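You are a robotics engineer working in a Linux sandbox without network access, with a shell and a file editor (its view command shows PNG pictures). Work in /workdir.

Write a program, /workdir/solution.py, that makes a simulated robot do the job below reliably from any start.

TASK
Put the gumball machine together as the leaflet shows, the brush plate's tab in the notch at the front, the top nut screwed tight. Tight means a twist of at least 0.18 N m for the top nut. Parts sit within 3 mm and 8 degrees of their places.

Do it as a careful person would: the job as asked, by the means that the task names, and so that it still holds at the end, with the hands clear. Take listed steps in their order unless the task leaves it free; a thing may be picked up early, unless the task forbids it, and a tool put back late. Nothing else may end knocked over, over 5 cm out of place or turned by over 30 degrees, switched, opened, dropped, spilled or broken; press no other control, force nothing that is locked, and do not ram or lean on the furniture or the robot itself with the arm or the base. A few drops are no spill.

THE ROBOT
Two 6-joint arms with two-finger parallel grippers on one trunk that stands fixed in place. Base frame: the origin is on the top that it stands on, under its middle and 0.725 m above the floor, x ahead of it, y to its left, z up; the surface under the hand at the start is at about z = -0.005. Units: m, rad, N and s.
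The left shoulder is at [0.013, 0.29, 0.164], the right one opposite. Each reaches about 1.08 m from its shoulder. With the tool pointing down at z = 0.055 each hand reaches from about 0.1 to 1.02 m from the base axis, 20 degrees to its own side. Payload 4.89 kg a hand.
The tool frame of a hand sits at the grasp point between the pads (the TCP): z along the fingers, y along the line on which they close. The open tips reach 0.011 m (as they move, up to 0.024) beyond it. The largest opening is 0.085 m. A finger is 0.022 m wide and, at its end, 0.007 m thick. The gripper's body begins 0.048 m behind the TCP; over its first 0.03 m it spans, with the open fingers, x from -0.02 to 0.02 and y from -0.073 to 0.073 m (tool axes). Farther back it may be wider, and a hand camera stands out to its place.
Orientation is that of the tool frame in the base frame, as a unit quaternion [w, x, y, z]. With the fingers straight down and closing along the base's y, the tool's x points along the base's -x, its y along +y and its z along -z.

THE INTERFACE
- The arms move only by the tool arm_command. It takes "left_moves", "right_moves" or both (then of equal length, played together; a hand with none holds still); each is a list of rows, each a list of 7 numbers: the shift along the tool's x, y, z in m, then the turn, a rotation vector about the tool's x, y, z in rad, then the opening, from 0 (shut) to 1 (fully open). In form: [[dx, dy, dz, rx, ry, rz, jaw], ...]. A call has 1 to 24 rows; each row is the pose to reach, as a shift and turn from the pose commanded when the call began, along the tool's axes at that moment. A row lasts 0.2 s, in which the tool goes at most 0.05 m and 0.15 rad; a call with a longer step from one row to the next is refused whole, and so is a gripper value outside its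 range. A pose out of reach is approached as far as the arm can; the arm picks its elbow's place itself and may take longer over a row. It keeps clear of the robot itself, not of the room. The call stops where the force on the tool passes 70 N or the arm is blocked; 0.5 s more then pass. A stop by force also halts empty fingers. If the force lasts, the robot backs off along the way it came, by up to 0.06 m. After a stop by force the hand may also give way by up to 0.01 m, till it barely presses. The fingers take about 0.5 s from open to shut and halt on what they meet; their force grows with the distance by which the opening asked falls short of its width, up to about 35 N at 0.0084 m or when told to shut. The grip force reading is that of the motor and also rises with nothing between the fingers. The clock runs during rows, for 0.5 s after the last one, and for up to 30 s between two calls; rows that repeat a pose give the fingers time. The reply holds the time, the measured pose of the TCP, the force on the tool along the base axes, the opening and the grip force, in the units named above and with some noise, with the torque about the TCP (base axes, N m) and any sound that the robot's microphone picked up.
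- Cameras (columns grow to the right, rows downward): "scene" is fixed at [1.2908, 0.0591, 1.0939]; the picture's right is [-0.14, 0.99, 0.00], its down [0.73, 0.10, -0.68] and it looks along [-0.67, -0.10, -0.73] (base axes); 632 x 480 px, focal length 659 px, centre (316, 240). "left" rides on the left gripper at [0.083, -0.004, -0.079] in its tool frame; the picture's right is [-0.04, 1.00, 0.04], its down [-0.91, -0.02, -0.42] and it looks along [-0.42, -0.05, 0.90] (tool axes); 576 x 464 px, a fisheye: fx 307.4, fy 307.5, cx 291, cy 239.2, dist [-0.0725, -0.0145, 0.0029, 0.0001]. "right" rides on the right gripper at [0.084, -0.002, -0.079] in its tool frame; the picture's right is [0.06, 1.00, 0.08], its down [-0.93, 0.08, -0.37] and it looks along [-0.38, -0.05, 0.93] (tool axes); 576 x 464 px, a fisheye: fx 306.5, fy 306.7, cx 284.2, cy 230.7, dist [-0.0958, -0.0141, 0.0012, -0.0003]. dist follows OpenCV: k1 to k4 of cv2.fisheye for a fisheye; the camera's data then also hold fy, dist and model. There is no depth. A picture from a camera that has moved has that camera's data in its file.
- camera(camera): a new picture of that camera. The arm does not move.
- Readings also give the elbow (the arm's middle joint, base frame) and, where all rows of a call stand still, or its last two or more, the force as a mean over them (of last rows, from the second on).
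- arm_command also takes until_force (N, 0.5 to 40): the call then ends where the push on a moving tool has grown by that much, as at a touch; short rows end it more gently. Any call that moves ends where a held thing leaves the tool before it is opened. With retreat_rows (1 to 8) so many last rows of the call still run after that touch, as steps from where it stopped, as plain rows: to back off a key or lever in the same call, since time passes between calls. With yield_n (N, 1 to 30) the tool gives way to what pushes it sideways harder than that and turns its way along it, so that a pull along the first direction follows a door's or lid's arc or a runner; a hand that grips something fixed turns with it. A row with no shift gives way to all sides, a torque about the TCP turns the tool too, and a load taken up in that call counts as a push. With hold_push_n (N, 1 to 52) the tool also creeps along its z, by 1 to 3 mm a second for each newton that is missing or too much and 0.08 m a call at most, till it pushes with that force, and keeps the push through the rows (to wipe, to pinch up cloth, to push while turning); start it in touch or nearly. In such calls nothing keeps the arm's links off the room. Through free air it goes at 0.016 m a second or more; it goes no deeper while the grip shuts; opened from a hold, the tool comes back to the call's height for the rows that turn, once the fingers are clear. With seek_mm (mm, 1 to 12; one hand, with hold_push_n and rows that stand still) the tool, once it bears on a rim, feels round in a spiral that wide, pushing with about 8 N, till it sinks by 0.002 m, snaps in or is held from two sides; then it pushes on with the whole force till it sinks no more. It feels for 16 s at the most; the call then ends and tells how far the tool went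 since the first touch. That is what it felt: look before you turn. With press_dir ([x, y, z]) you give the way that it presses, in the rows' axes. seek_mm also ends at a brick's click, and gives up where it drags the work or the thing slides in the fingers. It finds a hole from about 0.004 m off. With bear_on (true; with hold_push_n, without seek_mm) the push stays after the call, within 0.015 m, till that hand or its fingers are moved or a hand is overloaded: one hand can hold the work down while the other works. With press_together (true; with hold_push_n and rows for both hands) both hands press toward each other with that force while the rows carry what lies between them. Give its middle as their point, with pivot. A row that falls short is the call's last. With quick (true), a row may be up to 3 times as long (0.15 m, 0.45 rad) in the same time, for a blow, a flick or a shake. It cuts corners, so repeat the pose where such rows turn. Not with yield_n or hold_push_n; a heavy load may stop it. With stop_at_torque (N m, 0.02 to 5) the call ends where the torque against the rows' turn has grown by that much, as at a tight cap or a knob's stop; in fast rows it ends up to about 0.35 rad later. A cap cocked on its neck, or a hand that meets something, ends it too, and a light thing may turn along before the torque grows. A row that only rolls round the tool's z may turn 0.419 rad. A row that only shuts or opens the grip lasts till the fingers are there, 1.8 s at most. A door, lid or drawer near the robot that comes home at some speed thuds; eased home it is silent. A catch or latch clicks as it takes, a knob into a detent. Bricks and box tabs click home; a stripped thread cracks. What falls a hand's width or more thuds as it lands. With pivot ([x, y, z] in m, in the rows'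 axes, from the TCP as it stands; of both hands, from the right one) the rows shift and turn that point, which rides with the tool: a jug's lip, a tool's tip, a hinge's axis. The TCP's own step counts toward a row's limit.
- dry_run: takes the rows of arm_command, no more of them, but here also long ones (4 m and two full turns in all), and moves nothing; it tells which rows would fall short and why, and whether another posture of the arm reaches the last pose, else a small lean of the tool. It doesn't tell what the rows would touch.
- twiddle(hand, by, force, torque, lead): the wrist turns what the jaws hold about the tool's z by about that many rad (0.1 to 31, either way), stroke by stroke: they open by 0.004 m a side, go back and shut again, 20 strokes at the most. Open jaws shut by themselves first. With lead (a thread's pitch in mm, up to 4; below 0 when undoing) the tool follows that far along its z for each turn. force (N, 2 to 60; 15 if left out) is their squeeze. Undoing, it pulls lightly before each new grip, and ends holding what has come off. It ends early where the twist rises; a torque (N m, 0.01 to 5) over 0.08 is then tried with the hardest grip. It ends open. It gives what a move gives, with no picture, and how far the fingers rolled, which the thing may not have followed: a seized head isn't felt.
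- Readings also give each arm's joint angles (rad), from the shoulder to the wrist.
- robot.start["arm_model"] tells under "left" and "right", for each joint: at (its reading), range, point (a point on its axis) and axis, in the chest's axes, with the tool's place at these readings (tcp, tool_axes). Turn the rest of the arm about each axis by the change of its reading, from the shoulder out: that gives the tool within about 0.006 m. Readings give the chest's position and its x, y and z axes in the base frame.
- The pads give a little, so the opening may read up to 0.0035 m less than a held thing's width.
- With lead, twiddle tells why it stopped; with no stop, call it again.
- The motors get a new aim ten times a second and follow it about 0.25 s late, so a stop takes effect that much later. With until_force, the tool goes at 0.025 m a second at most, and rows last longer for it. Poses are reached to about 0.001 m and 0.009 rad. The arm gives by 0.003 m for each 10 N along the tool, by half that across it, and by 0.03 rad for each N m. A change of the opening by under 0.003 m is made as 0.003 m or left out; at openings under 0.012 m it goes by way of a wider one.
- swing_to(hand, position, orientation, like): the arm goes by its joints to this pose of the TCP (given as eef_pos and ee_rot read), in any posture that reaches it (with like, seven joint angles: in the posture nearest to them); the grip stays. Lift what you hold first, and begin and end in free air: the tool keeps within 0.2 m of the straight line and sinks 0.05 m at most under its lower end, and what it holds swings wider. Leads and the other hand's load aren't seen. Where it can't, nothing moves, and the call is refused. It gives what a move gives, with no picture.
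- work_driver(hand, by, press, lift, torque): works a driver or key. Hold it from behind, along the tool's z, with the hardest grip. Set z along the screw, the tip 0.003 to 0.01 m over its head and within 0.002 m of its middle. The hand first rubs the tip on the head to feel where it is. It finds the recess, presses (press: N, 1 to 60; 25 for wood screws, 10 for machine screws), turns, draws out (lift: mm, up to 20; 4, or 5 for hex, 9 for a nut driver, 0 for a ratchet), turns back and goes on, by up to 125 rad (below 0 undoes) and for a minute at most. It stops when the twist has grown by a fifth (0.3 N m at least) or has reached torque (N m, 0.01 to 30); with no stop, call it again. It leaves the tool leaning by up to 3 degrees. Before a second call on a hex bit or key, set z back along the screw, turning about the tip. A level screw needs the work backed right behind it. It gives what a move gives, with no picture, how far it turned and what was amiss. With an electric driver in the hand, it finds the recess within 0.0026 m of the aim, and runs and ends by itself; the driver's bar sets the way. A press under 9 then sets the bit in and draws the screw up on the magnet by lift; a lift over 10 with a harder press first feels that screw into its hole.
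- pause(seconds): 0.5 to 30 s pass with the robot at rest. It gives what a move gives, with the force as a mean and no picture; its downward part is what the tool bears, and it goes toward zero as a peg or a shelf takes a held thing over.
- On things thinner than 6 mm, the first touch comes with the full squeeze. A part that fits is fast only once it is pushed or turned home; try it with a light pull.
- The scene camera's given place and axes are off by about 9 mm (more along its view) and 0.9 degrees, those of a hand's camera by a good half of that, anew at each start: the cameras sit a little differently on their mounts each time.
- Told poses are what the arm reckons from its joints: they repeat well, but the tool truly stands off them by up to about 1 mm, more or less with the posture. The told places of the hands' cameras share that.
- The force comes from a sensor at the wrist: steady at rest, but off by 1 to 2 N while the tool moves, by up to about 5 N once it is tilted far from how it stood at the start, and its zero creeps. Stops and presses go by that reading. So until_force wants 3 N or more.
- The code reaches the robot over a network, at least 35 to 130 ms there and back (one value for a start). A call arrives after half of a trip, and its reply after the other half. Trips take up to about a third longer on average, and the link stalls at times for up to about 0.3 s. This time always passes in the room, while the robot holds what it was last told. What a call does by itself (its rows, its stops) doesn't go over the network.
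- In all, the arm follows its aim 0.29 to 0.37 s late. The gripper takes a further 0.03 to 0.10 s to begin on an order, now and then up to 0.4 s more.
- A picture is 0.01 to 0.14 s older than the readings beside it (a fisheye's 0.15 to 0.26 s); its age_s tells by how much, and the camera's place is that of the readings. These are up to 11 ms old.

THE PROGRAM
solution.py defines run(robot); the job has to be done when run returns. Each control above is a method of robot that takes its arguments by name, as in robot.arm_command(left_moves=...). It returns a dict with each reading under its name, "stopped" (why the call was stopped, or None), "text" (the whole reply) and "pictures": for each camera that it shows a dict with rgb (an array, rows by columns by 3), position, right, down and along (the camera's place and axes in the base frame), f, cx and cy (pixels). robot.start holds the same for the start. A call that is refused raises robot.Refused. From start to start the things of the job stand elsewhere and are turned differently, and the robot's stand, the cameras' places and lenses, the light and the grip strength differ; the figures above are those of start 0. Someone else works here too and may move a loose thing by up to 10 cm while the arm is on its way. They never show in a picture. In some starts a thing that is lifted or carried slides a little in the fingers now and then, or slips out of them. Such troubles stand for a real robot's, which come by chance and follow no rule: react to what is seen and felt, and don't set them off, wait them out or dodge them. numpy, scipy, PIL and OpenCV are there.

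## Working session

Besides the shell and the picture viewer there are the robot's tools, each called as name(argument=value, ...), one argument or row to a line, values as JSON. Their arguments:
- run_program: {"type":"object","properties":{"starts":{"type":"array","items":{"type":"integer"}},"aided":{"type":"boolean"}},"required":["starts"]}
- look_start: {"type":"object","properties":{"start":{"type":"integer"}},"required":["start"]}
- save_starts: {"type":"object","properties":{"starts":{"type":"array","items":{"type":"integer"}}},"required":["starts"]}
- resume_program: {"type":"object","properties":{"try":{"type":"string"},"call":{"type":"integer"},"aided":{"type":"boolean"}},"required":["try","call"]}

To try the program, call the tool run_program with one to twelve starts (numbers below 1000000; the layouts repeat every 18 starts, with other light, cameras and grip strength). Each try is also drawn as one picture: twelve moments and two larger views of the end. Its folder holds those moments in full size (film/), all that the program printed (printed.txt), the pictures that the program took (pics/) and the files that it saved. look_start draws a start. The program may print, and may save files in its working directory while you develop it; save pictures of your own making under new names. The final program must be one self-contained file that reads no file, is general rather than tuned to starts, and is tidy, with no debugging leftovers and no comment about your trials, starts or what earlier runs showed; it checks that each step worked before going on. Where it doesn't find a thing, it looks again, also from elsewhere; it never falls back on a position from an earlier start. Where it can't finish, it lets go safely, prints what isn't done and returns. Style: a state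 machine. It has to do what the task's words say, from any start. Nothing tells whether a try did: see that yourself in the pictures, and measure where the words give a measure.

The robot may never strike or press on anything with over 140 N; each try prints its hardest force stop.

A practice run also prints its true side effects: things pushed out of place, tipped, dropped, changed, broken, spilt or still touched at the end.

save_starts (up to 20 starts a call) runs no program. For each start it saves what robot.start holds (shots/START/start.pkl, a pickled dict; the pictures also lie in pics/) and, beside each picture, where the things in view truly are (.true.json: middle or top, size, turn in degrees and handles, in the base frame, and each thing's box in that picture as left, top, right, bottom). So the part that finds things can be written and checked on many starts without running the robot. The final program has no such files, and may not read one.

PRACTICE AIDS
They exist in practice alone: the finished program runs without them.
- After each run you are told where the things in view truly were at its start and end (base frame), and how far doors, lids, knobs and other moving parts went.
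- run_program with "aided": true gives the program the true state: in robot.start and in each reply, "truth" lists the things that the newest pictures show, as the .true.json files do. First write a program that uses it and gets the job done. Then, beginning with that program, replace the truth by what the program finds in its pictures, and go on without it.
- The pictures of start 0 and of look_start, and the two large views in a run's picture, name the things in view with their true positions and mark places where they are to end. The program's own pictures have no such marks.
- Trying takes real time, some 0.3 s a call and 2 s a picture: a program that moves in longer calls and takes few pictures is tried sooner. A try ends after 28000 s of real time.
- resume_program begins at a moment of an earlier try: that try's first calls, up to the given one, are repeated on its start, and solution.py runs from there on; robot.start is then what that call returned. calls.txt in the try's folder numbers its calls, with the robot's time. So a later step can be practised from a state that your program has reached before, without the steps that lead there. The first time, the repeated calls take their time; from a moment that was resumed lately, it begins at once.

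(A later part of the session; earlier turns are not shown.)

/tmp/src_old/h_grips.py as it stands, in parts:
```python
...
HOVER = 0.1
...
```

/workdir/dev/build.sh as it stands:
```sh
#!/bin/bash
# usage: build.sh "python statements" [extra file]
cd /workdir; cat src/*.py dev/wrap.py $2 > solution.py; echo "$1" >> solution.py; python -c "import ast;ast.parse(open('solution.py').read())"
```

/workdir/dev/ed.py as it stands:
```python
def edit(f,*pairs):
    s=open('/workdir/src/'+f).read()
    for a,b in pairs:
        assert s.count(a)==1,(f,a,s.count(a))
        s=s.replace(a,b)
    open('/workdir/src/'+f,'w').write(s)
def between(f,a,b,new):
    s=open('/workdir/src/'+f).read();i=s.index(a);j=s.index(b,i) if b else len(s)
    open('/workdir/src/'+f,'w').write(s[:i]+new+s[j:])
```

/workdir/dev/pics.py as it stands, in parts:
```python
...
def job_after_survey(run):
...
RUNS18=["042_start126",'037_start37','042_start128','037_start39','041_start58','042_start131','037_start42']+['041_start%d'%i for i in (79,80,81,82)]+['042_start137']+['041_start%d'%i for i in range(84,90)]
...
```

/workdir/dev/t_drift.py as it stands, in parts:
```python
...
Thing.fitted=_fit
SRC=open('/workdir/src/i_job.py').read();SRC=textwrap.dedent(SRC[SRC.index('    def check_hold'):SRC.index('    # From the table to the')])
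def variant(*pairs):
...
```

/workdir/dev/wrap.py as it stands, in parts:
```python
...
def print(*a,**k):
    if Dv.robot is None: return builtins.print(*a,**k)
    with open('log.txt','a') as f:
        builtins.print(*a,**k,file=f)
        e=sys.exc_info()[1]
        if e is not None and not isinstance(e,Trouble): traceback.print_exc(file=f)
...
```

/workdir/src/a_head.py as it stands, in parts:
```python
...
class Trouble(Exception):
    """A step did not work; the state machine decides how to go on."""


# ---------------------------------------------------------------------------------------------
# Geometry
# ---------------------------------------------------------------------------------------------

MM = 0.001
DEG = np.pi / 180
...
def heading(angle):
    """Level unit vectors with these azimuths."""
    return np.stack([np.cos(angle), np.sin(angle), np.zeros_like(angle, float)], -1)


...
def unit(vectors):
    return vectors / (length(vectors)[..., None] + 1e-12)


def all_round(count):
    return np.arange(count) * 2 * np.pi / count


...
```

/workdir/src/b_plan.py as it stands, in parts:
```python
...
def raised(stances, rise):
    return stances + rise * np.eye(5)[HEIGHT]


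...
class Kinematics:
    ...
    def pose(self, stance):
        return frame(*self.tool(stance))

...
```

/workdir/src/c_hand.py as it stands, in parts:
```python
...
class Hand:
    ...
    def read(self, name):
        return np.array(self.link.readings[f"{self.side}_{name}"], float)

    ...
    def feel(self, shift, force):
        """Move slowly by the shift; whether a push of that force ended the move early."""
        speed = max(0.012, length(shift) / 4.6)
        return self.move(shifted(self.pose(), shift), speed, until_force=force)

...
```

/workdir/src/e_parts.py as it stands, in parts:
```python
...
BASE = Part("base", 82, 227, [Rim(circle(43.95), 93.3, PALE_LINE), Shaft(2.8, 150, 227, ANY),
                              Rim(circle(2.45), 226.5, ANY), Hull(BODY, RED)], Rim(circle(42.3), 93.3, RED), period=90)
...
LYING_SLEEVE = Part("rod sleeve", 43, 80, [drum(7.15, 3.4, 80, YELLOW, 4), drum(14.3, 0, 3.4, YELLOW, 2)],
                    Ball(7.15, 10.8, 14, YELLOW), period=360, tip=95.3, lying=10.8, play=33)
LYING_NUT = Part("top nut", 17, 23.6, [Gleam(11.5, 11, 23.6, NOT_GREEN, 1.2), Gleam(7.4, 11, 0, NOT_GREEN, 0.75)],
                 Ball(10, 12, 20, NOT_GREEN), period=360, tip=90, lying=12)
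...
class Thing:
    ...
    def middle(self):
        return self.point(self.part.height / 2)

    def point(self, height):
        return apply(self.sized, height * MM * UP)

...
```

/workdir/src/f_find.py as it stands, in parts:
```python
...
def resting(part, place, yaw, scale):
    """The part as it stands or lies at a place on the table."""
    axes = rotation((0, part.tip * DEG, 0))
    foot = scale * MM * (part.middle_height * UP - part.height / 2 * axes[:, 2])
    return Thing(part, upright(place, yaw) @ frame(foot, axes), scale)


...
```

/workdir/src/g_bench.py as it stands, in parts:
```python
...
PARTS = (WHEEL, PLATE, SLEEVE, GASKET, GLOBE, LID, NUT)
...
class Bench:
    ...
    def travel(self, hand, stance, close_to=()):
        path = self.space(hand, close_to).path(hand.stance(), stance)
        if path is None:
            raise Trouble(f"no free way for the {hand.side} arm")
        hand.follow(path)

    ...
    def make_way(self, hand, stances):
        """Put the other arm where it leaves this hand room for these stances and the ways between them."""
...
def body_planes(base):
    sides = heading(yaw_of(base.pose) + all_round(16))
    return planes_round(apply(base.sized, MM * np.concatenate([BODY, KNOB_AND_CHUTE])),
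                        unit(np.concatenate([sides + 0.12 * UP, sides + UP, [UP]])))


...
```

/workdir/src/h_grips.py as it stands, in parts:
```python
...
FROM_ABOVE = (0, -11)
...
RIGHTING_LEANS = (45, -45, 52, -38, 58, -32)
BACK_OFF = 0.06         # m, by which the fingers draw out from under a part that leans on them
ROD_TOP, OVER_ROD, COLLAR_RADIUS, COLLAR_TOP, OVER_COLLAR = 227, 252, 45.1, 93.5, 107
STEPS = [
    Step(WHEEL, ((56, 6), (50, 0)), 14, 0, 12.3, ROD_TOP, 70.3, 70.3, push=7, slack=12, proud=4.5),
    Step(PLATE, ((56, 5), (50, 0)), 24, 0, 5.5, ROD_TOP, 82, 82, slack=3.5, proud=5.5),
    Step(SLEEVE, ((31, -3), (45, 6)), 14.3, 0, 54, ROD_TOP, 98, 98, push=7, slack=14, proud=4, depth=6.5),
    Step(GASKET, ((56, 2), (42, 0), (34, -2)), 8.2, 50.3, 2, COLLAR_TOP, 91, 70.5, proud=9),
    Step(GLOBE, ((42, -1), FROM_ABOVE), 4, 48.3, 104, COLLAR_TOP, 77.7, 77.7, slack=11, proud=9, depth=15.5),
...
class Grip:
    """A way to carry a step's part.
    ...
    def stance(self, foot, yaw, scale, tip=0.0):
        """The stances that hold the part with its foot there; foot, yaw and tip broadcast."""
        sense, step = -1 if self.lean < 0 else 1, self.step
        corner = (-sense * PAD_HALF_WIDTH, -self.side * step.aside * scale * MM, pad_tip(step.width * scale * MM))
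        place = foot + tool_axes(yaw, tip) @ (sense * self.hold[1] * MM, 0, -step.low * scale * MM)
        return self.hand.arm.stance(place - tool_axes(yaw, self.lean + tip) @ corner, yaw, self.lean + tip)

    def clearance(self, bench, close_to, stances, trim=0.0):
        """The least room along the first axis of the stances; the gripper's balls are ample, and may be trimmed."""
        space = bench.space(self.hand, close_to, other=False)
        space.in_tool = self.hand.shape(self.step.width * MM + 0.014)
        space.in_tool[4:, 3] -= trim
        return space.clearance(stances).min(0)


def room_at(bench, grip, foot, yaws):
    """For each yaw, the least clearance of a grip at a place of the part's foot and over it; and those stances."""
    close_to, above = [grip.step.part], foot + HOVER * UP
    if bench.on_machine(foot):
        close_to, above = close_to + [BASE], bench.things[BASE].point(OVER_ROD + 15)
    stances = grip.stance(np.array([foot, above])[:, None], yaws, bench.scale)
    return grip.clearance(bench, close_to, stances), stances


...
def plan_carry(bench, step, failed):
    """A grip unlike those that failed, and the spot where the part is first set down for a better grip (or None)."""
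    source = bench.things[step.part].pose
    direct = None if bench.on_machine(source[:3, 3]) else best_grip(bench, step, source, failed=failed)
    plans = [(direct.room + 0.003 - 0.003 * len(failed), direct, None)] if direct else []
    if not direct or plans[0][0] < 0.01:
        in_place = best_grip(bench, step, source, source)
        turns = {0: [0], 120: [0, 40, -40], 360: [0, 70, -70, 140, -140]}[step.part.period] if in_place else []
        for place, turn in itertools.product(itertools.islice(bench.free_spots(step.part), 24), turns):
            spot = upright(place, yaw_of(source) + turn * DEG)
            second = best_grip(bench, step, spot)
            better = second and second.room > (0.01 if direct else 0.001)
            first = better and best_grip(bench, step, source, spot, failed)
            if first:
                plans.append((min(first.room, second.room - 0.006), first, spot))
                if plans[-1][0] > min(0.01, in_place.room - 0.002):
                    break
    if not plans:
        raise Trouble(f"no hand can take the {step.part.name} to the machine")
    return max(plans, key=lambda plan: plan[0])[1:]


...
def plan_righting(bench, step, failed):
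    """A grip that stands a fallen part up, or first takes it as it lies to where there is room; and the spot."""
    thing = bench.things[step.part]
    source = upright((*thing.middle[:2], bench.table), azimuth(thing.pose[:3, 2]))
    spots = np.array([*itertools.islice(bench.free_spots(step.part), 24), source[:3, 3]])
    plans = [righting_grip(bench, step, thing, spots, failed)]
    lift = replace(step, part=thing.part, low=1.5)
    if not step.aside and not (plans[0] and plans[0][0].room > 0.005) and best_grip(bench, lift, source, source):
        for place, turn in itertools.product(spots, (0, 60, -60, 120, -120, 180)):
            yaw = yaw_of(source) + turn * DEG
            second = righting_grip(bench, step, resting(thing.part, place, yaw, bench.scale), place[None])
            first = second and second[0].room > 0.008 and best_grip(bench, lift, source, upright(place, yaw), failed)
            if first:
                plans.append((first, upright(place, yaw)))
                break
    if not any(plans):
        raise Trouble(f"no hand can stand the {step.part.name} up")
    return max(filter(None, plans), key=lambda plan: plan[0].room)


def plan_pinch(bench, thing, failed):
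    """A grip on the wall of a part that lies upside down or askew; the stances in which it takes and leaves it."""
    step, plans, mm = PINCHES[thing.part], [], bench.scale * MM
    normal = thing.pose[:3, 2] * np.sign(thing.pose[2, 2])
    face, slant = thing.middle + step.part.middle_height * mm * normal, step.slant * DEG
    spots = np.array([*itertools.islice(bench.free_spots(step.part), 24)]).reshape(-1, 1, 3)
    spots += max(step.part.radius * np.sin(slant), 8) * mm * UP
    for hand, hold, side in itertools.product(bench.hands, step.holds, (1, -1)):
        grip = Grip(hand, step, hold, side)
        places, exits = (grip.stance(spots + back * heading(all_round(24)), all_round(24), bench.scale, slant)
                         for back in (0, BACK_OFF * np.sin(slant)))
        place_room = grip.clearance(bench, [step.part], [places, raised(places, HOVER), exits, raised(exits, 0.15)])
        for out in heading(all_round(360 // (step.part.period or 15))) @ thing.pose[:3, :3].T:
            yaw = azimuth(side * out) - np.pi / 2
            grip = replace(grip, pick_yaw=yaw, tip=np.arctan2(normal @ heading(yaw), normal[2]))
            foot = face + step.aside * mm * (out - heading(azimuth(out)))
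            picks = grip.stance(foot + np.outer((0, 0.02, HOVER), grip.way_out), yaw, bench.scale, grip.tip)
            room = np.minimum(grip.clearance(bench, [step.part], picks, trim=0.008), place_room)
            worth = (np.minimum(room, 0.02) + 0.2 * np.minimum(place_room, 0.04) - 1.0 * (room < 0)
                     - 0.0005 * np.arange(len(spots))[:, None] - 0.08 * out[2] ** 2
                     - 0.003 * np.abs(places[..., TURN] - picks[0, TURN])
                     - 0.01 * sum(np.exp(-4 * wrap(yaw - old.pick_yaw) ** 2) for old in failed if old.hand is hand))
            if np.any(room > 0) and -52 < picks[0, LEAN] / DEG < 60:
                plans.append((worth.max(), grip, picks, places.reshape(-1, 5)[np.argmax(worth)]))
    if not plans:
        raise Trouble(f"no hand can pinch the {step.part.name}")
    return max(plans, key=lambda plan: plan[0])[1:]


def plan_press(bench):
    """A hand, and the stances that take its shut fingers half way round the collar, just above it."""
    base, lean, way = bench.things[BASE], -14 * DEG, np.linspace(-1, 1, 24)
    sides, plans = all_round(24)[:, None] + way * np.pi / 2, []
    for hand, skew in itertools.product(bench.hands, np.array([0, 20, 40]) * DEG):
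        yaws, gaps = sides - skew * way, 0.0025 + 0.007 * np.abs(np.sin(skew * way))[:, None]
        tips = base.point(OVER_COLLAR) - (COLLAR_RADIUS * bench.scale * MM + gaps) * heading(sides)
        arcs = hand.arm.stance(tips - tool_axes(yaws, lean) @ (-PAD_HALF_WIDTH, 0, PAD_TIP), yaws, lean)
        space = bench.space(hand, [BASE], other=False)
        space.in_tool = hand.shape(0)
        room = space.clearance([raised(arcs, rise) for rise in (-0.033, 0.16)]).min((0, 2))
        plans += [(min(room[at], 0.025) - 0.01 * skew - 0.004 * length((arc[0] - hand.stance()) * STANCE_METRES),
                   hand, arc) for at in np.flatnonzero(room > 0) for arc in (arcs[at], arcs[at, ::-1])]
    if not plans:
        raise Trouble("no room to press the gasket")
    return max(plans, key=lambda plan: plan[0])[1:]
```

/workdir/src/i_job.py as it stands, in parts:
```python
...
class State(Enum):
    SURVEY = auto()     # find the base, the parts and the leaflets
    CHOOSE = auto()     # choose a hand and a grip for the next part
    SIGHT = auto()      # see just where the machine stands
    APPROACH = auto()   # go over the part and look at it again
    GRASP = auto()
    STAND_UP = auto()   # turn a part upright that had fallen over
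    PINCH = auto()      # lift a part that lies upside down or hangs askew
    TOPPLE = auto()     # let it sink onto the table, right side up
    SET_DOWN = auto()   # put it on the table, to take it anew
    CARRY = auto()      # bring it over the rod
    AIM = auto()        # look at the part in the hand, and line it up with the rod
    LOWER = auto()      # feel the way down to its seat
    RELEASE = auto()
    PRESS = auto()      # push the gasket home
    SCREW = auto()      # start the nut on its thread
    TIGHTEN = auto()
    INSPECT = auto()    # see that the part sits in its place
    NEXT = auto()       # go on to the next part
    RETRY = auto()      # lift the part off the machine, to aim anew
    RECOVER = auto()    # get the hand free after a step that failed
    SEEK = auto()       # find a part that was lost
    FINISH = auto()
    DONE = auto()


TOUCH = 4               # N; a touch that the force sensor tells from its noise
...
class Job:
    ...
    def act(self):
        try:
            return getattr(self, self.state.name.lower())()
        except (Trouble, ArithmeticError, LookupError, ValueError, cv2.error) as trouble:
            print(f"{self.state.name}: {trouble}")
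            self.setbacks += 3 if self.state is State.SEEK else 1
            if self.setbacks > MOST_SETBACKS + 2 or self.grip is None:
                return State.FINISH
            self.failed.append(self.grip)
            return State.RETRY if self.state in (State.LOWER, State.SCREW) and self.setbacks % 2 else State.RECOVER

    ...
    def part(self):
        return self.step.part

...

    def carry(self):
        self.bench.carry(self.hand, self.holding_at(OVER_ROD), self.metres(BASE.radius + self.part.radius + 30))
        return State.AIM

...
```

View /tmp/v.png

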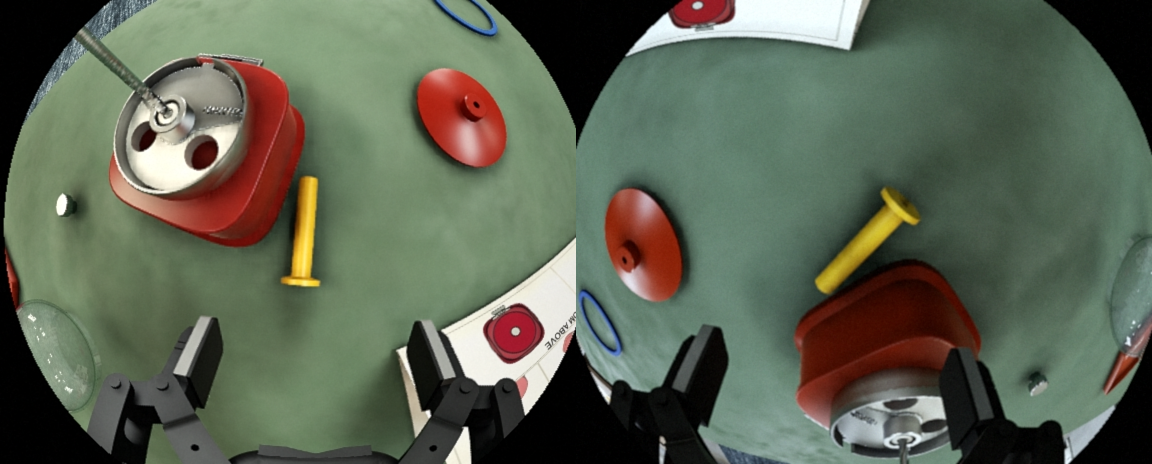

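```bash
cd /workdir && cat src/c_hand.py; cat dev/wrap.py
```

```text
# ---------------------------------------------------------------------------------------------
# The hands
# ---------------------------------------------------------------------------------------------

class Link:
    """The way to the robot; it keeps the newest readings."""

    def __init__(self, robot):
        self.robot, self.readings = robot, robot.start

    def call(self, control, **arguments):
        try:
            reply = getattr(self.robot, control)(**arguments)
        except self.robot.Refused as refusal:
            raise Trouble(f"{control} was refused: {refusal}") from refusal
        if "left_eef_pos" in reply:
            self.readings = reply
        return reply


class Hand:
    """One arm with its gripper and camera; load is the thing that it holds, in the tool frame."""

    ROWS_PER_CALL = 24

    def __init__(self, link, side):
        self.link, self.side = link, side
        self.arm = Kinematics(side, link.readings)
        self.opening = MAX_OPENING
        self.load = None
        self.mount = inverse(self.pose()) @ told_pose(link.readings["pictures"][side])
        self.lens = Lens(link.readings["pictures"][side])

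    def read(self, name):
        return np.array(self.link.readings[f"{self.side}_{name}"], float)

    def pose(self):
        return frame(self.read("eef_pos"), Rotation.from_quat(np.roll(self.read("ee_rot"), -1)).as_matrix())

    def joints(self):
        return np.delete(self.read("joint angles"), 2)

    def stance(self):
        return min((self.arm.stance_of(self.pose(), backward) for backward in (False, True)),
                   key=lambda stance: abs(wrap(self.arm.mirror * stance[SWING] - self.joints()[0])))

    def shut(self):
        return self.read("width") < 0.0015

    def carried(self):
        """The load in the base frame."""
        return replace(self.load, pose=self.pose() @ self.load.pose)

    def shape(self, opening=None):
        return hand_balls(self.read("width") if opening is None else opening, self.mount[:3, 3])

    def load_shape(self):
        return self.load.balls() if self.load else np.zeros((0, 4))

    def balls(self):
        """Balls (x, y, z, radius) that cover the arm with its foot and its load."""
        centres, radii = self.arm.balls(self.stance()[None], np.concatenate([self.shape(), self.load_shape()]))
        foot = [(*self.arm.shoulder[:2], 0.1, 0.07), (*self.arm.shoulder[:2], 0.03, 0.09)]
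        return np.concatenate([foot, np.column_stack([centres[0], radii])])

    def rows(self, poses):
        steps = [inverse(self.pose()) @ pose for pose in poses]
        return [[*map(float, step[:3, 3]), *map(float, rotation_vector(step[:3, :3])),
                 float(self.opening / MAX_OPENING)] for step in steps]

    def play(self, poses, **options):
        """Go through the poses, one to a row; whether a stop that the options ask for ended it early."""
        for batch in np.array_split(np.array(poses), -(-len(poses) // self.ROWS_PER_CALL)):
            stopped = self.link.call("arm_command", **{f"{self.side}_moves": self.rows(batch)}, **options)["stopped"]
            if self.load and self.shut():
                raise Trouble(f"the {self.load.part.name} slipped out of the fingers")
            if stopped and not options:
                raise Trouble(stopped)
            if stopped:
                return True
            give = 0.012 + 0.0005 * options.get("until_force", 0)
            if length(self.pose()[:3, 3] - batch[-1][:3, 3]) > give and "hold_push_n" not in options:
                raise Trouble(f"the {self.side} arm fell short")
        return False

    def line_to(self, goal, speed=0.1):
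        start = self.pose()
        shift, turn = goal[:3, 3] - start[:3, 3], rotation_vector(goal[:3, :3] @ start[:3, :3].T)
        count = int(max(length(shift) / (0.2 * speed), length(turn) / 0.1)) + 1
        return [frame(start[:3, 3] + share * shift, rotation(share * turn) @ start[:3, :3])
                for share in np.arange(1, count + 1) / count]

    def move(self, goal, speed=0.1, rest=0, **options):
        """Go to a pose in a straight line, and rest there for so many rows."""
        return self.play(self.line_to(goal, speed) + [goal] * rest, **options)

    def feel(self, shift, force):
        """Move slowly by the shift; whether a push of that force ended the move early."""
        speed = max(0.012, length(shift) / 4.6)
        return self.move(shifted(self.pose(), shift), speed, until_force=force)

    def stances_for(self, places):
        """The stances that bring the load's foot to these places (x, y, z, the hand's yaw and lean)."""
        yaws, leans = places[:, 3], places[:, 4]
        return self.arm.stance(places[:, :3] - tool_axes(yaws, leans) @ self.load.position, yaws, leans)

    def follow(self, path, to_stances=np.asarray):
        """Go along a path, slowing to a rest at each corner; a hand that is rolled aside is first set straight."""
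        poses, speed = self.line_to(self.arm.pose(to_stances(np.array(path))[0])), 0.13 if self.load else 0.2
        for first, second in itertools.pairwise(path):
            stances = to_stances(np.linspace(first, second, 21))
            tcp, axes = self.arm.tool(stances)
            turns = rotation_vector(axes[1:] @ axes[:-1].transpose(0, 2, 1))
            count = int(20 * max(length(np.diff(tcp, axis=0)).max() / (0.2 * speed),
                                 length(turns).max() / (0.65 * speed),
                                 np.abs(np.diff(stances[:, SWING])).max() / (0.5 * speed))) + 1
            shares = np.cumsum([0.5] + [1] * (count - 1) + [0.35, 0.15, 0]) / count
            poses += map(self.arm.pose, to_stances(first + np.outer(shares, second - first)))
        self.play(poses + poses[-1:])

    def swing_to(self, stance):
        pose = self.arm.pose(stance)
        self.link.call("swing_to", hand=self.side, position=pose[:3, 3].tolist(),
                       orientation=np.roll(Rotation.from_matrix(pose[:3, :3]).as_quat(), 1).tolist(),
                       like=np.insert(self.arm.joints(stance[None])[0][0], 2, 0).tolist())

    def grip(self, opening):
        """Ask for an opening; the opening that the fingers reach."""
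        self.opening = float(np.clip(opening, 0, MAX_OPENING))
        self.play([self.pose()] * 2)
        return float(self.read("width"))



# ---- development wrapper ----
import pickle,time,os,sys,glob,traceback
np.set_printoptions(precision=4,suppress=True,linewidth=200)
class Dv: calls=0;robot=None;pics=0;job=None;stop=None;resume=None;scene=()
def _ids(): return {**{'P'+k:v for k,v in globals().items() if isinstance(v,Part)},**{'S%d'%i:s for i,s in enumerate(STEPS)},**{'T'+s.name:s for s in State},**{'C'+k:v for k,v in globals().items() if isinstance(v,type) and v.__module__==Part.__module__},'robot':Dv.robot}
def dump(o,f):
    I={id(v):k for k,v in _ids().items() if v is not None}
    class P(pickle.Pickler):
        def persistent_id(s,x): return I.get(id(x))
    with open(f,'wb') as h: P(h).dump(o)
def undump(f):
    I=_ids()
    class U(pickle.Unpickler):
        def persistent_load(s,k): return I[k]
    return U(open(f,'rb')).load()
Lens.__getstate__=lambda s:{**{k:v for k,v in vars(s).items() if k!='all_rays'},'_shape':s.all_rays.shape}
def _set(s,d): h,w,_=d.pop('_shape');vars(s).update(d);s.all_rays=s.rays(np.stack(np.meshgrid(np.arange(w),np.arange(h)),-1))
Lens.__setstate__=_set
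View.__getstate__=lambda s:{k:v for k,v in vars(s).items() if k in('rgb','lens','told','balls','solids')}
def _setv(s,d): vars(s).update(d);s.smooth=cv2.GaussianBlur(s.rgb.astype(np.float32),(0,0),0.8);s.clear=s.unblocked()
View.__setstate__=_setv
def note(tag,*a):
    if a and isinstance(a[0],Thing):
        t,w=a[:2];R=a[2][:3,:3] if len(a)>2 else np.eye(3)
        print('   ',tag,t.part.name,'pic',Dv.pics-1,'agree %.2f seen %.2f'%(t.agreement,t.seen),'shift',((t.position-w.position)@R*1e3).round(2),'turn',(rotation_vector(t.pose[:3,:3]@w.pose[:3,:3].T)@R/DEG).round(2),'at',t.position)
    else: print('   ',tag,*a)
_call=Link.call
def call(s,control,**k):
    Dv.calls+=1;r=_call(s,control,**k)
    with open('replies.txt','a') as f: f.write(f'--- {Dv.calls} {control} { {a:b for a,b in k.items() if "moves" not in a} }\n{r.get("text")}\n')
    for l in r.get('text','').split('\n'):
        if re_sound(l): print('    !',Dv.calls,l)
    return r
def re_sound(l): return any(w in l for w in('sound','heard','click','thud','crack','left the','slip'))
Link.call=call
_look=Bench.look
def look(s,hand,close=False):
    v=_look(s,hand,close);j=Dv.job
    dump(dict(view=v,side=hand.side,tool=hand.pose(),state=j.state.name,things=s.things,built=s.built,held=hand.load,grip=j.grip and {k:v for k,v in vars(j.grip).items() if k!='hand'},scale=s.scale,table=s.table,call=Dv.calls,readings={k:v for k,v in s.link.readings.items() if k not in('pictures','arm_model')}),'pic%03d.pkl'%Dv.pics);Dv.pics+=1
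    return v
Bench.look=look
_act=Job.act
def act(s):
    n=len(s.bench.built)
    rd=s.bench.link.readings;s.bench.link.readings={k:v for k,v in rd.items() if k!='pictures'}
    ov,s.bench.overview=s.bench.overview,[]
    if ov and not os.path.exists('overview.pkl'): dump(ov,'overview.pkl')
    dump((s,Dv.calls,Dv.pics),'state%d.pkl'%Dv.calls) if not os.path.exists('state%d.pkl'%Dv.calls) else None
    s.bench.overview=ov
    print('[call %d t %.0f real %.0f] %d %s'%(Dv.calls,rd['time'],time.time()-Dv.t0,n,s.state.name),flush=True)
    if Dv.stop and (n,s.state.name)==Dv.stop and Dv.acted: return State.DONE
    Dv.acted=True
    r=_act(s)
    if s.state is State.CHOOSE and s.grip: print('    grip',s.grip.hand.side,s.grip.hold,s.grip.side,'yaws %.0f %.0f room %.0f'%(s.grip.pick_yaw/DEG,s.grip.place_yaw/DEG,s.grip.room*1e3),'' if s.spot is None else s.spot[:2,3])
    return r
Job.act=act
def run(robot):
    Dv.robot=robot;Dv.t0=time.time();Dv.acted=False
    if Dv.resume:
        Dv.job,Dv.calls,Dv.pics=undump(glob.glob('/workdir/runs/%s*/state%d.pkl'%Dv.resume)[0]);Dv.job.bench.link.readings=robot.start;Dv.job.bench.overview=undump(glob.glob('/workdir/runs/%s*/overview.pkl'%Dv.resume[0])[0])
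    else: Dv.job=Job(robot)
    try: (probe if 'probe' in globals() else Job.run)(Dv.job)
    except Exception: traceback.print_exc(file=sys.stdout)
def tru(j,*names):
    r=j.bench.link.call('camera',camera='scene')
    print('    TRUE',[(t['name'],t['centre'],t['foot_top_z'],t['yaw']) for t in r.get('truth',[]) if any(n in t['name'] for n in names)])

NM={'lid':'gumball machine lid','base':'gumball machine base'}
def vs_truth(t):
    T=[x for x in (getattr(Dv,'truth',None) or []) if x['name']==NM.get(t.part.name,t.part.name)]
    if not T: return ''
    c=apply(t.sized,np.array([{'brush plate':16.5,'base':6.3}.get(t.part.name,0),0,t.part.height/2])*MM)
    return 'true-est %s tall %+.0f'%(((np.array(T[0]['centre'])-c)*1e3).round(0),np.diff(T[0]['foot_top_z'])[0]*1e3-t.part.height*t.scale)+(' yaw %.0f'%(wrap((360/t.part.period)*((T[0]['yaw']-90)*DEG-yaw_of(t.pose)))*t.part.period/360/DEG) if t.part.period else '')
_call2=Link.call
def call2(s,control,**k):
    r=_call2(s,control,**k)
    if control=='camera': Dv.truth=r.get('truth')
    if control=='twiddle': print('    twiddle',k['torque'],r['fingers rolled'],r['stopped'])
    return r
Link.call=call2
_fit=Thing.fitted
def fitted(s,*a,**k):
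    r=_fit(s,*a,**k);who=sys._getframe(1).f_code.co_name
    if who in('approach','grasp','follow_machine','check_base','aim'): print('    fit %s pic %d agree %.2f seen %.2f shift'%(s.part.name,Dv.pics-1,r.agreement,r.seen),((r.position-s.position)*1e3).round(1),'yaw %.1f'%(wrap(yaw_of(r.pose)-yaw_of(s.pose))/DEG),vs_truth(r))
    if who=='free_fit': Dv.free=max(getattr(Dv,'free',0),r.agreement)
    return r
Thing.fitted=fitted
_ch=Job.check_hold
def check_hold(s):
    w=s.hand.load;Dv.free=0
    try: return _ch(s)
    finally:
        t=s.hand.load;p=s.step.low+5;d=(t.point(p)-w.point(p))*1e3;a=rotation_vector(t.pose[:3,:3]@w.pose[:3,:3].T)/DEG
        print('    %s pic %d agree %.2f free %.2f slide'%('SLID' if length(d)>1.5 or length(a)>2 else 'hold',Dv.pics-1,t.agreement,Dv.free),d.round(1),'turn',a.round(1),vs_truth(s.hand.carried()))
Job.check_hold=check_hold
_feel=Hand.feel
def feel(s,shift,force):
    f=s.read('force');r=_feel(s,shift,force);j=Dv.job
    if j.state.name!='GRASP' or r: print('    feel',r,'h %.1f'%(j.height() if s.load else (apply(s.pose(),(-PAD_HALF_WIDTH,0,PAD_TIP))[2]-j.bench.table)/j.metres(1)),'df',(s.read('force')-f).round(1))
    return r
Hand.feel=feel

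_follow=Hand.follow
def follow(s,path,*a):
    if s.load and sys._getframe(1).f_code.co_name!='look_past': print('    route',np.array(path)[:,:4].round(2).tolist() if a else 'planner')
    return _follow(s,path,*a)
Hand.follow=follow
_find=Bench.find
def find(s,part,views,*a,**k):
    r=_find(s,part,views,*a,**k)
    if Dv.job and Dv.job.state.name!='SURVEY': t=s.things.get(part);print('    find',part.name,'pic',Dv.pics-1,r and ('%.2f'%t.agreement,t.part.tip,t.middle,t.pose[:3,2],vs_truth(t)))
    return r
Bench.find=find
import builtins
def print(*a,**k):
    if Dv.robot is None: return builtins.print(*a,**k)
    with open('log.txt','a') as f:
        builtins.print(*a,**k,file=f)
        e=sys.exc_info()[1]
        if e is not None and not isinstance(e,Trouble): traceback.print_exc(file=f)
_sits=Job.sits
def sits(s,t):
    r=_sits(s,t);w=s.seated(s.step);e=inverse(w.pose)@t.pose
    print('    sits',r,t.part.name,'pic %d agree %.2f seen %.1f off'%(Dv.pics-1,t.agreement,t.seen),((t.middle-w.middle)*1e3).round(1),'tilt %.1f yaw %.1f'%(tilt_of(e)/DEG,yaw_of(e)/DEG),vs_truth(w))
    return r
Job.sits=sits
```

```bash
cd /workdir && python - <<'EOF'
exec(open('/workdir/dev/ed.py').read())
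edit('h_grips.py',("""BACK_OFF = 0.06         # m, by which the fingers draw out from under a part that leans on them
""","""BACK_OFF = 0.06         # m, by which the fingers draw out from under a part that leans on them
NUDGE_LENGTH = 0.11     # m
"""),
("""    return grip.clearance(bench, close_to, stances), stances
""","""    return grip.clearance(bench, close_to, stances, trim=0.0025 * bool(grip.step.part.tip)), stances
"""),
("""    if not plans:
        raise Trouble(f"no hand can take the {step.part.name} to the machine")
""","""    if not plans:
        raise NoGrip(f"no hand can take the {step.part.name} to the machine")
"""),
("""        raise Trouble(f"no hand can stand the {step.part.name} up")""","""        raise NoGrip(f"no hand can stand the {step.part.name} up")"""),
("""        raise Trouble(f"no hand can pinch the {step.part.name}")""","""        raise NoGrip(f"no hand can pinch the {step.part.name}")"""),
("""def plan_press(bench):""","""def plan_nudge(bench, step):
    \"\"\"A grip whose shut fingers push a part out of a narrow place; the stances in which they begin and end.\"\"\"
    thing, plans = bench.things[step.part], []
    size = thing.part.radius * bench.scale * MM
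    line = np.append(np.linspace(-size - 0.03, NUDGE_LENGTH - size, 7), (NUDGE_LENGTH, NUDGE_LENGTH + size))
    feet = (*thing.middle[:2], bench.table) + np.multiply.outer(line, heading(all_round(36)))[:, :, None]
    for hand, hold in itertools.product(bench.hands, (FROM_ABOVE, (25, -12), (-25, -12))):
        grip = Grip(hand, replace(step, width=0, aside=0, low=3), hold, 0)
        stances = grip.stance(feet, all_round(16), bench.scale).reshape(len(line), -1, 5)
        room = np.minimum(grip.clearance(bench, [], [stances[0], raised(stances[0], HOVER)], trim=0.005),
                          grip.clearance(bench, [step.part], [*stances[1:], raised(stances[-3], HOVER)], trim=0.005))
        worth = np.minimum(room, 0.005) + 0.1 * np.minimum(grip.clearance(bench, [step.part], stances[-2:]), 0.05)
        plans += [(worth[at], grip, stances[0, at], stances[-3, at]) for at in np.flatnonzero(room > 0)]
    if not plans:
        raise Trouble(f"no hand can get at the {step.part.name}")
    return max(plans, key=lambda plan: plan[0])[1:]


def plan_press(bench):"""))
edit('a_head.py',('''    """A step did not work; the state machine decides how to go on."""
''','''    """A step did not work; the state machine decides how to go on."""


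class NoGrip(Trouble):
    """The fingers find no room round a part."""
'''))
edit('i_job.py',("""    SET_DOWN = auto()   # put it on the table, to take it anew
""","""    SET_DOWN = auto()   # put it on the table, to take it anew
    NUDGE = auto()      # push it out of a place that is too narrow for the fingers
"""),
("""            self.failed.append(self.grip)
            return State.RETRY""","""            if isinstance(trouble, NoGrip):
                return State.NUDGE
            self.failed.append(self.grip)
            return State.RETRY"""),
("""    def carry(self):
""","""    def nudge(self):
        self.grip, first, last = plan_nudge(self.bench, self.step)
        hand = self.hand
        self.bench.make_way(hand, [raised(first, HOVER), first, last])
        hand.grip(0)
        self.bench.travel(hand, raised(first, HOVER))
        if any(hand.feel((hand.arm.pose(stance) - hand.pose())[:3, 3], TOUCH) for stance in (first, last)):
            raise Trouble("the fingers met something")
        return State.RECOVER

    def carry(self):
"""))
EOF
cat > dev/t_nudge.py <<'EOF'
exec(open('/workdir/dev/pics.py').read())
rng=np.random.default_rng(int(sys.argv[1]));N=int(sys.argv[2])
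for run in RUNS18[int(sys.argv[1])%2::2]:
    j=job_after_survey(run);b=j.bench;all_=dict(b.things);out=[]
    for k in range(N):
        n,looks=((2,LYING_SLEEVE),(2,LYING_SLEEVE),(6,LYING_NUT))[k%3]
        step=STEPS[n];b.built=list(PARTS[:n]);b.things={p:t for p,t in all_.items() if p not in b.built};b.handled={step.part};B=b.things[BASE]
        P=body_planes(B);yaw=rng.uniform(0,7);az=rng.uniform(0,7);gap=rng.choice([0,0,.01,.02])
        for r in np.arange(.06,.2,.001):
            t=resting(looks,B.position+r*heading(az),yaw,b.scale)
            pts=np.array([t.point(h) for h in np.linspace(2,looks.height-2,10)]);rad=np.array(([14.3]+[7.2]*9) if n==2 else [12]*10)*b.scale*MM
            if (np.max(pts@P[:,:3].T-P[:,3],1)-rad).min()>gap: break
        b.things[step.part]=t;t0=time.time()
        try: g,s=plan_righting(b,step,[]);o='%s%.0f'%('R' if g.tip else 'L',g.room*1e3)
        except NoGrip:
            try: g,a,z=plan_nudge(b,step);d=unit((g.hand.arm.pose(z)-g.hand.arm.pose(a))[:3,3]);o='N(%d,%.0f)'%(g.hold[0],np.arccos(abs(d@unit(t.pose[:3,2]*(1,1,0))))/DEG)
            except Trouble: o='XXXX'
        out.append('%s%d:%s/%.0fs'%('sn'[n==6],gap*1e3,o,time.time()-t0))
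    print(run,*out,flush=True)
EOF
(python dev/t_nudge.py 0 9 > /tmp/n0.txt 2>&1 & python dev/t_nudge.py 1 9 > /tmp/n1.txt 2>&1; wait); cat /tmp/n0.txt /tmp/n1.txt
```

```text
042_start126 s0:L17/4s s0:R28/2s n20:L4/4s s10:L29/3s s0:R40/2s n20:L6/3s s0:N(25,0)/5s s10:R5/2s n0:R6/2s
042_start128 s10:L10/6s s20:L20/3s n20:L10/5s s20:L17/3s s0:N(25,9)/5s n10:L19/3s s20:L34/4s s10:N(25,1)/5s n10:R14/2s
041_start58 s10:N(25,13)/5s s10:L13/3s n20:L22/3s s20:L12/3s s20:L9/3s n20:R8/2s s20:R6/2s s0:N(25,33)/5s n20:L29/4s
037_start42 s20:N(25,24)/5s s0:L2/11s n0:N(-25,83)/5s s0:N(-25,11)/5s s20:L16/4s n0:N(-25,14)/5s s10:L13/4s s20:L7/11s n20:L7/4s
041_start80 s20:L13/4s s0:R15/2s n10:L4/3s s20:R38/2s s20:L5/11s n20:L3/15s s0:XXXX/3s s20:R9/2s n20:L13/3s
041_start82 s10:L11/42s s0:L23/34s n0:L3/41s s20:R46/2s s20:L9/3s n0:XXXX/4s s0:R8/2s s20:L12/5s n20:L11/3s
041_start84 s20:XXXX/5s s10:XXXX/4s n0:R6/2s s20:XXXX/4s s10:L2/4s n20:L31/3s s0:XXXX/5s s0:L2/5s n20:L2/3s
041_start86 s0:L19/3s s0:L25/3s n0:L4/3s s10:L27/3s s20:L25/4s n10:L13/3s s0:N(25,3)/5s s10:R14/2s n20:L9/3s
041_start88 s10:L8/4s s0:R12/2s n20:L8/3s s20:XXXX/3s s20:L5/3s n10:R20/2s s10:L22/3s s20:L1/3s n0:L10/3s
037_start37 s0:L37/3s s0:N(25,10)/5s n0:L8/4s s0:L14/3s s20:L5/6s n0:L3/3s s0:L3/4s s0:R25/2s n0:L4/3s
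037_start39 s0:R42/2s s20:L13/5s n0:L12/3s s0:L34/4s s10:R24/2s n10:R26/2s s10:L35/4s s0:N(25,7)/5s n10:L12/4s
042_start131 s20:R19/2s s20:L10/3s n20:L11/3s s0:N(25,38)/5s s10:R19/2s n20:L24/4s s20:L10/3s s10:L18/4s n10:R15/2s
041_start79 s10:R19/2s s0:L2/6s n20:L5/4s s0:N(25,10)/4s s20:R47/2s n10:L4/3s s20:L16/3s s0:R6/2s n0:L2/4s
041_start81 s10:L31/4s s0:N(25,28)/5s n0:L8/4s s10:L11/3s s20:L3/3s n20:L12/3s s20:L4/3s s0:R7/2s n20:L12/3s
042_start137 s0:L4/20s s0:N(25,38)/5s n0:N(-25,13)/5s s10:XXXX/4s s10:R14/2s n0:L6/3s s0:R28/2s s0:N(25,44)/5s n20:L4/18s
041_start85 s0:L9/4s s20:L2/5s n10:L12/7s s0:L3/3s s20:L23/4s n20:L15/3s s10:L24/3s s0:N(25,10)/5s n20:L12/3s
041_start87 s0:L5/3s s0:N(25,16)/4s n10:L2/3s s10:XXXX/4s s20:XXXX/4s n20:XXXX/3s s10:XXXX/4s s0:L12/3s n0:XXXX/3s
041_start89 s10:L13/6s s0:L22/52s n0:L4/5s s0:XXXX/4s s0:XXXX/4s n0:N(-25,25)/4s s20:L9/3s s0:L11/3s n10:L4/3s
```

```bash
cd /workdir && grep -n "call 2[01][0-9] " runs/089_start760/log.txt | head; dev/build.sh "Dv.resume=('089_start760',218);Dv.stop=(3,'CHOOSE')"
```

```text
106:[call 203 t 455 real 522] 2 SEEK
113:[call 218 t 495 real 561] 2 CHOOSE
116:[call 218 t 495 real 564] 2 RECOVER
117:[call 218 t 495 real 564] 2 SEEK
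```

resume_program(
  try="089_start760",
  call=218,
  aided=true,
)

```text
start 760: the program ran to its end; ended at 913 s after 182 calls; force stops 0; side effects: none; picture: runs/090_start760/film.png
truly, at the start (base frame, m): candy wheel middle [0.716, -0.394, 0.008], turned -66.0 degrees; brush plate middle [0.785, -0.167, 0.003], turned -48.0 degrees; rod sleeve middle [0.495, -0.259, 0.036], turned -133.0 degrees; gasket middle [0.699, -0.649, -0.002], turned 154.0 degrees; globe middle [0.542, 0.045, 0.054], turned -3.0 degrees; gumball machine lid middle [0.555, -0.48, 0.01], turned -31.0 degrees; top nut middle [0.689, -0.059, 0.006], turned 88.0 degrees; gumball machine base middle [0.63, -0.251, 0.113], turned 41.0 degrees; thumb nut middle [0.503, 0.286, 0.007], turned -40.0 degrees; scrap tray middle [0.707, 0.275, 0.007], turned 116.0 degrees; thumb nut middle [0.529, 0.345, 0.007], turned -26.0 degrees
truly, at the end (base frame, m): candy wheel middle [0.629, -0.243, 0.083], turned -81.0 degrees; brush plate middle [0.639, -0.255, 0.089], turned 38.0 degrees; rod sleeve middle [0.628, -0.242, 0.14], turned -158.0 degrees; gasket middle [0.699, -0.649, -0.002], turned 154.0 degrees; globe middle [0.542, 0.045, 0.054], turned -3.0 degrees; gumball machine lid middle [0.555, -0.48, 0.01], turned -31.0 degrees; top nut middle [0.689, -0.059, 0.006], turned 88.0 degrees; gumball machine base middle [0.632, -0.248, 0.113], turned 39.0 degrees; leaflet middle [0.271, -0.487, 0.124], turned 79.0 degrees
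```

```bash
cd /workdir && cut -c1-200 runs/090_start760/log.txt | head -120
```

```text
[call 218 t 495 real 0] 2 CHOOSE
    grip left (15, -8) 0 yaws 177 177 room 2 [ 0.417  -0.2529]
[call 218 t 495 real 4] 2 APPROACH
    fit rod sleeve pic 69 agree 0.82 seen 1.00 shift [-0.5 -0.6  0. ] yaw -0.3 true-est [ 0. -1.  1.] tall -39 yaw 2
[call 221 t 510 real 16] 2 GRASP
[call 225 t 517 real 24] 2 STAND_UP
[call 226 t 519 real 28] 2 SET_DOWN
    route [[0.54, -0.28, 0.03, -3.19], [0.42, -0.25, 0.03, -3.2], [0.42, -0.25, 0.03, -3.2]]
    hold pic 70 agree 0.00 free 0.13 slide [0. 0. 0.] turn [0. 0. 0.] true-est [ -6.  -3. -29.] tall -40 yaw 178
    feel True h 0.0 df [-0.2 -0.3  1. ]
[call 233 t 532 real 45] 2 SEEK
    fit base pic 72 agree 0.78 seen 1.97 shift [3.4 3.5 0.5] yaw -2.4 true-est [-1. -1.  0.] tall -1 yaw -0
    find rod sleeve pic 72 ('0.75', 95.3, array([ 0.4126, -0.2545,  0.0034]), array([ 0.9939, -0.0603, -0.0924]), 'true-est [-1. -0.  1.] tall -39 yaw 2')
    find rod sleeve pic 72 ('0.75', 95.3, array([ 0.4126, -0.2545,  0.0034]), array([ 0.9939, -0.0603, -0.0924]), 'true-est [-1. -0.  1.] tall -39 yaw 2')
    find rod sleeve pic 74 ('0.80', 95.3, array([ 0.4126, -0.2544,  0.0034]), array([ 0.994 , -0.0587, -0.0924]), 'true-est [-1. -1.  1.] tall -39 yaw 2')
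[call 244 t 564 real 78] 2 CHOOSE
    grip right (27, -5) 0 yaws -3 57 room 13 [ 0.3911 -0.2117]
[call 244 t 564 real 82] 2 APPROACH
    fit rod sleeve pic 75 agree 0.81 seen 1.00 shift [ 0.2 -0.4  0. ] yaw -0.2 true-est [-1. -0.  1.] tall -39 yaw 3
    fit rod sleeve pic 76 agree 0.80 seen 1.00 shift [-0.1 -0.1  0. ] yaw 0.1 true-est [-1. -0.  1.] tall -39 yaw 2
[call 248 t 574 real 90] 2 GRASP
[call 252 t 581 real 96] 2 STAND_UP
[call 253 t 582 real 99] 2 SET_DOWN
    route [[0.41, -0.26, 0.03, -0.05], [0.39, -0.21, 0.03, 0.47], [0.39, -0.21, 0.03, 0.99]]
    hold pic 77 agree 0.00 free 0.08 slide [0. 0. 0.] turn [0. 0. 0.] true-est [  0.  -1. -30.] tall -39 yaw 178
    feel True h -0.1 df [ 0.  -0.1  0.2]
[call 260 t 598 real 118] 2 SEEK
    fit base pic 79 agree 0.84 seen 2.00 shift [-0.4 -0.  -0. ] yaw -0.1 true-est [-1. -1.  1.] tall -1 yaw -0
    find rod sleeve pic 79 ('0.72', 95.3, array([ 0.3904, -0.213 ,  0.0034]), array([ 0.5482,  0.8312, -0.0924]), 'true-est [1. 0. 1.] tall -39 yaw 1')
    find rod sleeve pic 79 ('0.72', 95.3, array([ 0.3904, -0.213 ,  0.0034]), array([ 0.5482,  0.8312, -0.0924]), 'true-est [1. 0. 1.] tall -39 yaw 1')
    find rod sleeve pic 81 ('0.76', 95.3, array([ 0.3907, -0.2128,  0.0034]), array([ 0.5518,  0.8288, -0.0924]), 'true-est [ 0. -0.  1.] tall -39 yaw 2')
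[call 268 t 618 real 140] 2 CHOOSE
    grip left (52, np.float64(-7.044552457164482)) 0 yaws -124 180 room 23 [ 0.3774 -0.1543]
[call 268 t 618 real 142] 2 APPROACH
    fit rod sleeve pic 82 agree 0.84 seen 1.00 shift [-0.6 -1.7  0. ] yaw -0.0 true-est [1. 2. 1.] tall -39 yaw 2
    fit rod sleeve pic 83 agree 0.84 seen 1.00 shift [-0.7 -1.4  0. ] yaw -0.0 true-est [2. 3. 1.] tall -39 yaw 2
[call 274 t 636 real 157] 2 GRASP
[call 278 t 642 real 162] 2 STAND_UP
[call 279 t 645 real 166] 2 SET_DOWN
    route planner
    ! 281 heard: thud
    ! 281 stopped in row 11 (left hand): the held thing left the tool; the commanded pose is now the measured one
SET_DOWN: the rod sleeve slipped out of the fingers
[call 281 t 651 real 175] 2 RECOVER
[call 285 t 656 real 179] 2 SEEK
    fit base pic 85 agree 0.90 seen 2.00 shift [-0.4  0.5  0.3] yaw 0.1 true-est [-1. -2.  1.] tall -1 yaw -0
    find rod sleeve pic 85 ('0.50', 95.3, array([ 0.4268, -0.1194,  0.0034]), array([-0.529 , -0.8436, -0.0924]), 'true-est [1. 0. 1.] tall -39 yaw 4')
    find rod sleeve pic 85 ('0.50', 95.3, array([ 0.4268, -0.1194,  0.0034]), array([-0.529 , -0.8436, -0.0924]), 'true-est [1. 0. 1.] tall -39 yaw 4')
    find rod sleeve pic 87 ('0.84', 95.3, array([ 0.4279, -0.1181,  0.0034]), array([ 0.4349,  0.8957, -0.0924]), 'true-est [ 0. -1.  1.] tall -39 yaw 178')
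[call 296 t 688 real 211] 2 CHOOSE
    grip right (15, -8) 0 yaws 64 124 room 34 [ 0.4279 -0.1181]
[call 296 t 688 real 214] 2 APPROACH
    fit rod sleeve pic 88 agree 0.90 seen 1.00 shift [ 0.3 -0.   0. ] yaw -0.1 true-est [-0. -1.  1.] tall -39 yaw 178
    fit rod sleeve pic 89 agree 0.90 seen 1.00 shift [-0.2  0.   0. ] yaw -0.0 true-est [-0. -1.  1.] tall -39 yaw 178
[call 300 t 697 real 221] 2 GRASP
    feel True h 1.1 df [ 0.6 -0.3  1.2]
[call 305 t 705 real 228] 2 STAND_UP
[call 306 t 707 real 230] 2 SET_DOWN
    route [[0.43, -0.12, 0.03, 1.12], [0.43, -0.12, 0.03, 2.17], [0.43, -0.12, 0.03, 2.17]]
    hold pic 90 agree 0.00 free 0.09 slide [0. 0. 0.] turn [0. 0. 0.] true-est [  1.  -2. -30.] tall -39 yaw 62
    feel True h 0.0 df [-0.3 -0.2  1.8]
[call 313 t 722 real 247] 2 SEEK
    fit base pic 92 agree 0.84 seen 1.93 shift [ 0.7 -0.4  0.7] yaw -0.0 true-est [-1. -1.  0.] tall -1 yaw -0
    find rod sleeve pic 92 False
    find rod sleeve pic 92 False
    find rod sleeve pic 93 False
    find rod sleeve pic 94 False
    find rod sleeve pic 95 False
    find rod sleeve pic 96 False
    find rod sleeve pic 97 ('0.68', 95.3, array([ 0.4287, -0.1172,  0.0034]), array([-0.5614,  0.8224, -0.0924]), 'true-est [-1. -2.  1.] tall -39 yaw 178')
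    find rod sleeve pic 99 ('0.73', 95.3, array([ 0.4283, -0.1178,  0.0034]), array([-0.5573,  0.8251, -0.0924]), 'true-est [-0. -1.  1.] tall -39 yaw 178')
[call 335 t 788 real 319] 2 CHOOSE
    grip right (-45, np.float64(-9.056349186104047)) 0 yaws 124 105 room 40 [ 0.4283 -0.1178]
[call 335 t 788 real 321] 2 APPROACH
    fit rod sleeve pic 100 agree 0.80 seen 1.00 shift [ 0.8 -0.4  0. ] yaw 0.2 true-est [-1. -1.  1.] tall -39 yaw 178
    fit rod sleeve pic 101 agree 0.83 seen 1.00 shift [-0.4 -0.   0. ] yaw 0.1 true-est [-1. -1.  1.] tall -39 yaw 178
[call 340 t 800 real 330] 2 GRASP
[call 344 t 807 real 336] 2 STAND_UP
[call 346 t 814 real 347] 2 SET_DOWN
    route [[0.43, -0.12, 0.03, 2.16], [0.43, -0.12, 0.03, 1.83], [0.43, -0.12, 0.03, 1.83]]
    hold pic 102 agree 0.61 free 0.61 slide [-0.4 -0.5  0.4] turn [ 0.3  0.4 -0.3] true-est [ 1. -2. -0.] tall -1
    feel True h 1.7 df [-0.6 -0.1  0.4]
[call 353 t 827 real 361] 2 SEEK
    fit base pic 104 agree 0.83 seen 2.00 shift [-0.6  0.   0.2] yaw 0.0 true-est [-1. -1.  1.] tall -1 yaw -0
    find rod sleeve pic 104 ('0.86', 0.0, array([ 0.4291, -0.1183,  0.0343]), array([0., 0., 1.]), 'true-est [-0. -1.  2.] tall -1')
    find rod sleeve pic 104 ('0.86', 0.0, array([ 0.4291, -0.1183,  0.0343]), array([0., 0., 1.]), 'true-est [-0. -1.  2.] tall -1')
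    find rod sleeve pic 106 ('0.87', 0.0, array([ 0.4289, -0.1187,  0.0343]), array([0., 0., 1.]), 'true-est [ 0. -0.  2.] tall -1')
[call 362 t 849 real 383] 2 CHOOSE
    grip right (31, -3) 0 yaws 330 675 room 54 
[call 362 t 849 real 383] 2 SIGHT
    fit base pic 109 agree 0.81 seen 2.00 shift [-0.2  0.3  0.2] yaw 0.1 true-est [-1. -2.  1.] tall -1 yaw -0
[call 368 t 859 real 392] 2 APPROACH
    fit rod sleeve pic 110 agree 0.86 seen 1.00 shift [ 0.1 -0.   0. ] yaw 0.0 true-est [ 0. -0.  2.] tall -1
    fit rod sleeve pic 111 agree 0.88 seen 1.00 shift [ 0.  -0.3  0. ] yaw 0.0 true-est [ 0. -0.  2.] tall -1
[call 372 t 866 real 398] 2 GRASP
    fit rod sleeve pic 112 agree 0.85 seen 0.59 shift [-0.   0.2  0. ] yaw 0.0 true-est [ 0. -0.  2.] tall -1
    hold pic 113 agree 0.88 free 0.90 slide [-0.2  0.1 -0.1] turn [-0.4  0.1 -0.2] true-est [-0. -1.  1.] tall -1
[call 380 t 875 real 409] 2 CARRY
    route [[0.43, -0.12, 0.03, -0.52], [0.5, -0.25, 0.03, -0.79], [0.5, -0.25, 0.26, -0.79], [0.63, -0.24, 0.26, -0.79]]
[call 382 t 883 real 420] 2 AIM
    hold pic 114 agree 0.77 free 0.88 slide [0.5 0.2 0.3] turn [0.2 0.  0.1] true-est [-0. -1.  2.] tall -1
    fit base pic 114 agree 1.00 seen 0.55 shift [-0.5  0.2  0. ] yaw 0.1 true-est [-0. -2.  1.] tall -1 yaw -0
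    hold pic 115 agree 0.82 free 0.90 slide [-0.1  0.  -0.1] turn [-0.1 -0.  -0.1] true-est [-0. -1.  2.] tall -1
[call 385 t 885 real 424] 2 LOWER
    hold pic 116 agree 0.82 free 0.90 slide [-0.1 -0.3 -0.1] turn [ 0.1 -0.1  0. ] true-est [ 0. -1.  2.] tall -1
    feel False h 185.8 df [0.1 0.5 0.5]
    feel False h 141.3 df [-0.7 -0.1  0.2]
    feel True h 98.4 df [0.7 0.  0.9]
[call 391 t 903 real 457] 2 RELEASE
[call 394 t 907 real 465] 2 INSPECT
    fit base pic 119 agree 0.91 seen 2.66 shift [-0.1 -0.2  0.8] yaw -0.1 true-est [-0. -1.  0.] tall -1 yaw -0
    sits True rod sleeve pic 119 agree 0.71 seen 3.0 off [-0.2  0.3  1.2] tilt 0.1 yaw -0.0 true-est [-0. -1.  2.] tall -1
[call 400 t 913 real 473] 2 NEXT
[call 400 t 913 real 473] 3 CHOOSE
```

```bash
cd /workdir && cat dev/cl.sh; dev/cl.sh 090_start760 219 229 260
```

```text
#!/bin/bash
# condensed log: cl.sh RUN from to
sed -n "$2,$3p" /workdir/runs/$1*/log.txt | sed 's/  */ /g; s/ real [0-9]*//' | awk '/feel (True|False)/{s=s (($2=="True")?"":"~") $4 " "; next} {if(s)print "  h: " s; s=""; print}' | cut -c1-${4:-150}
```

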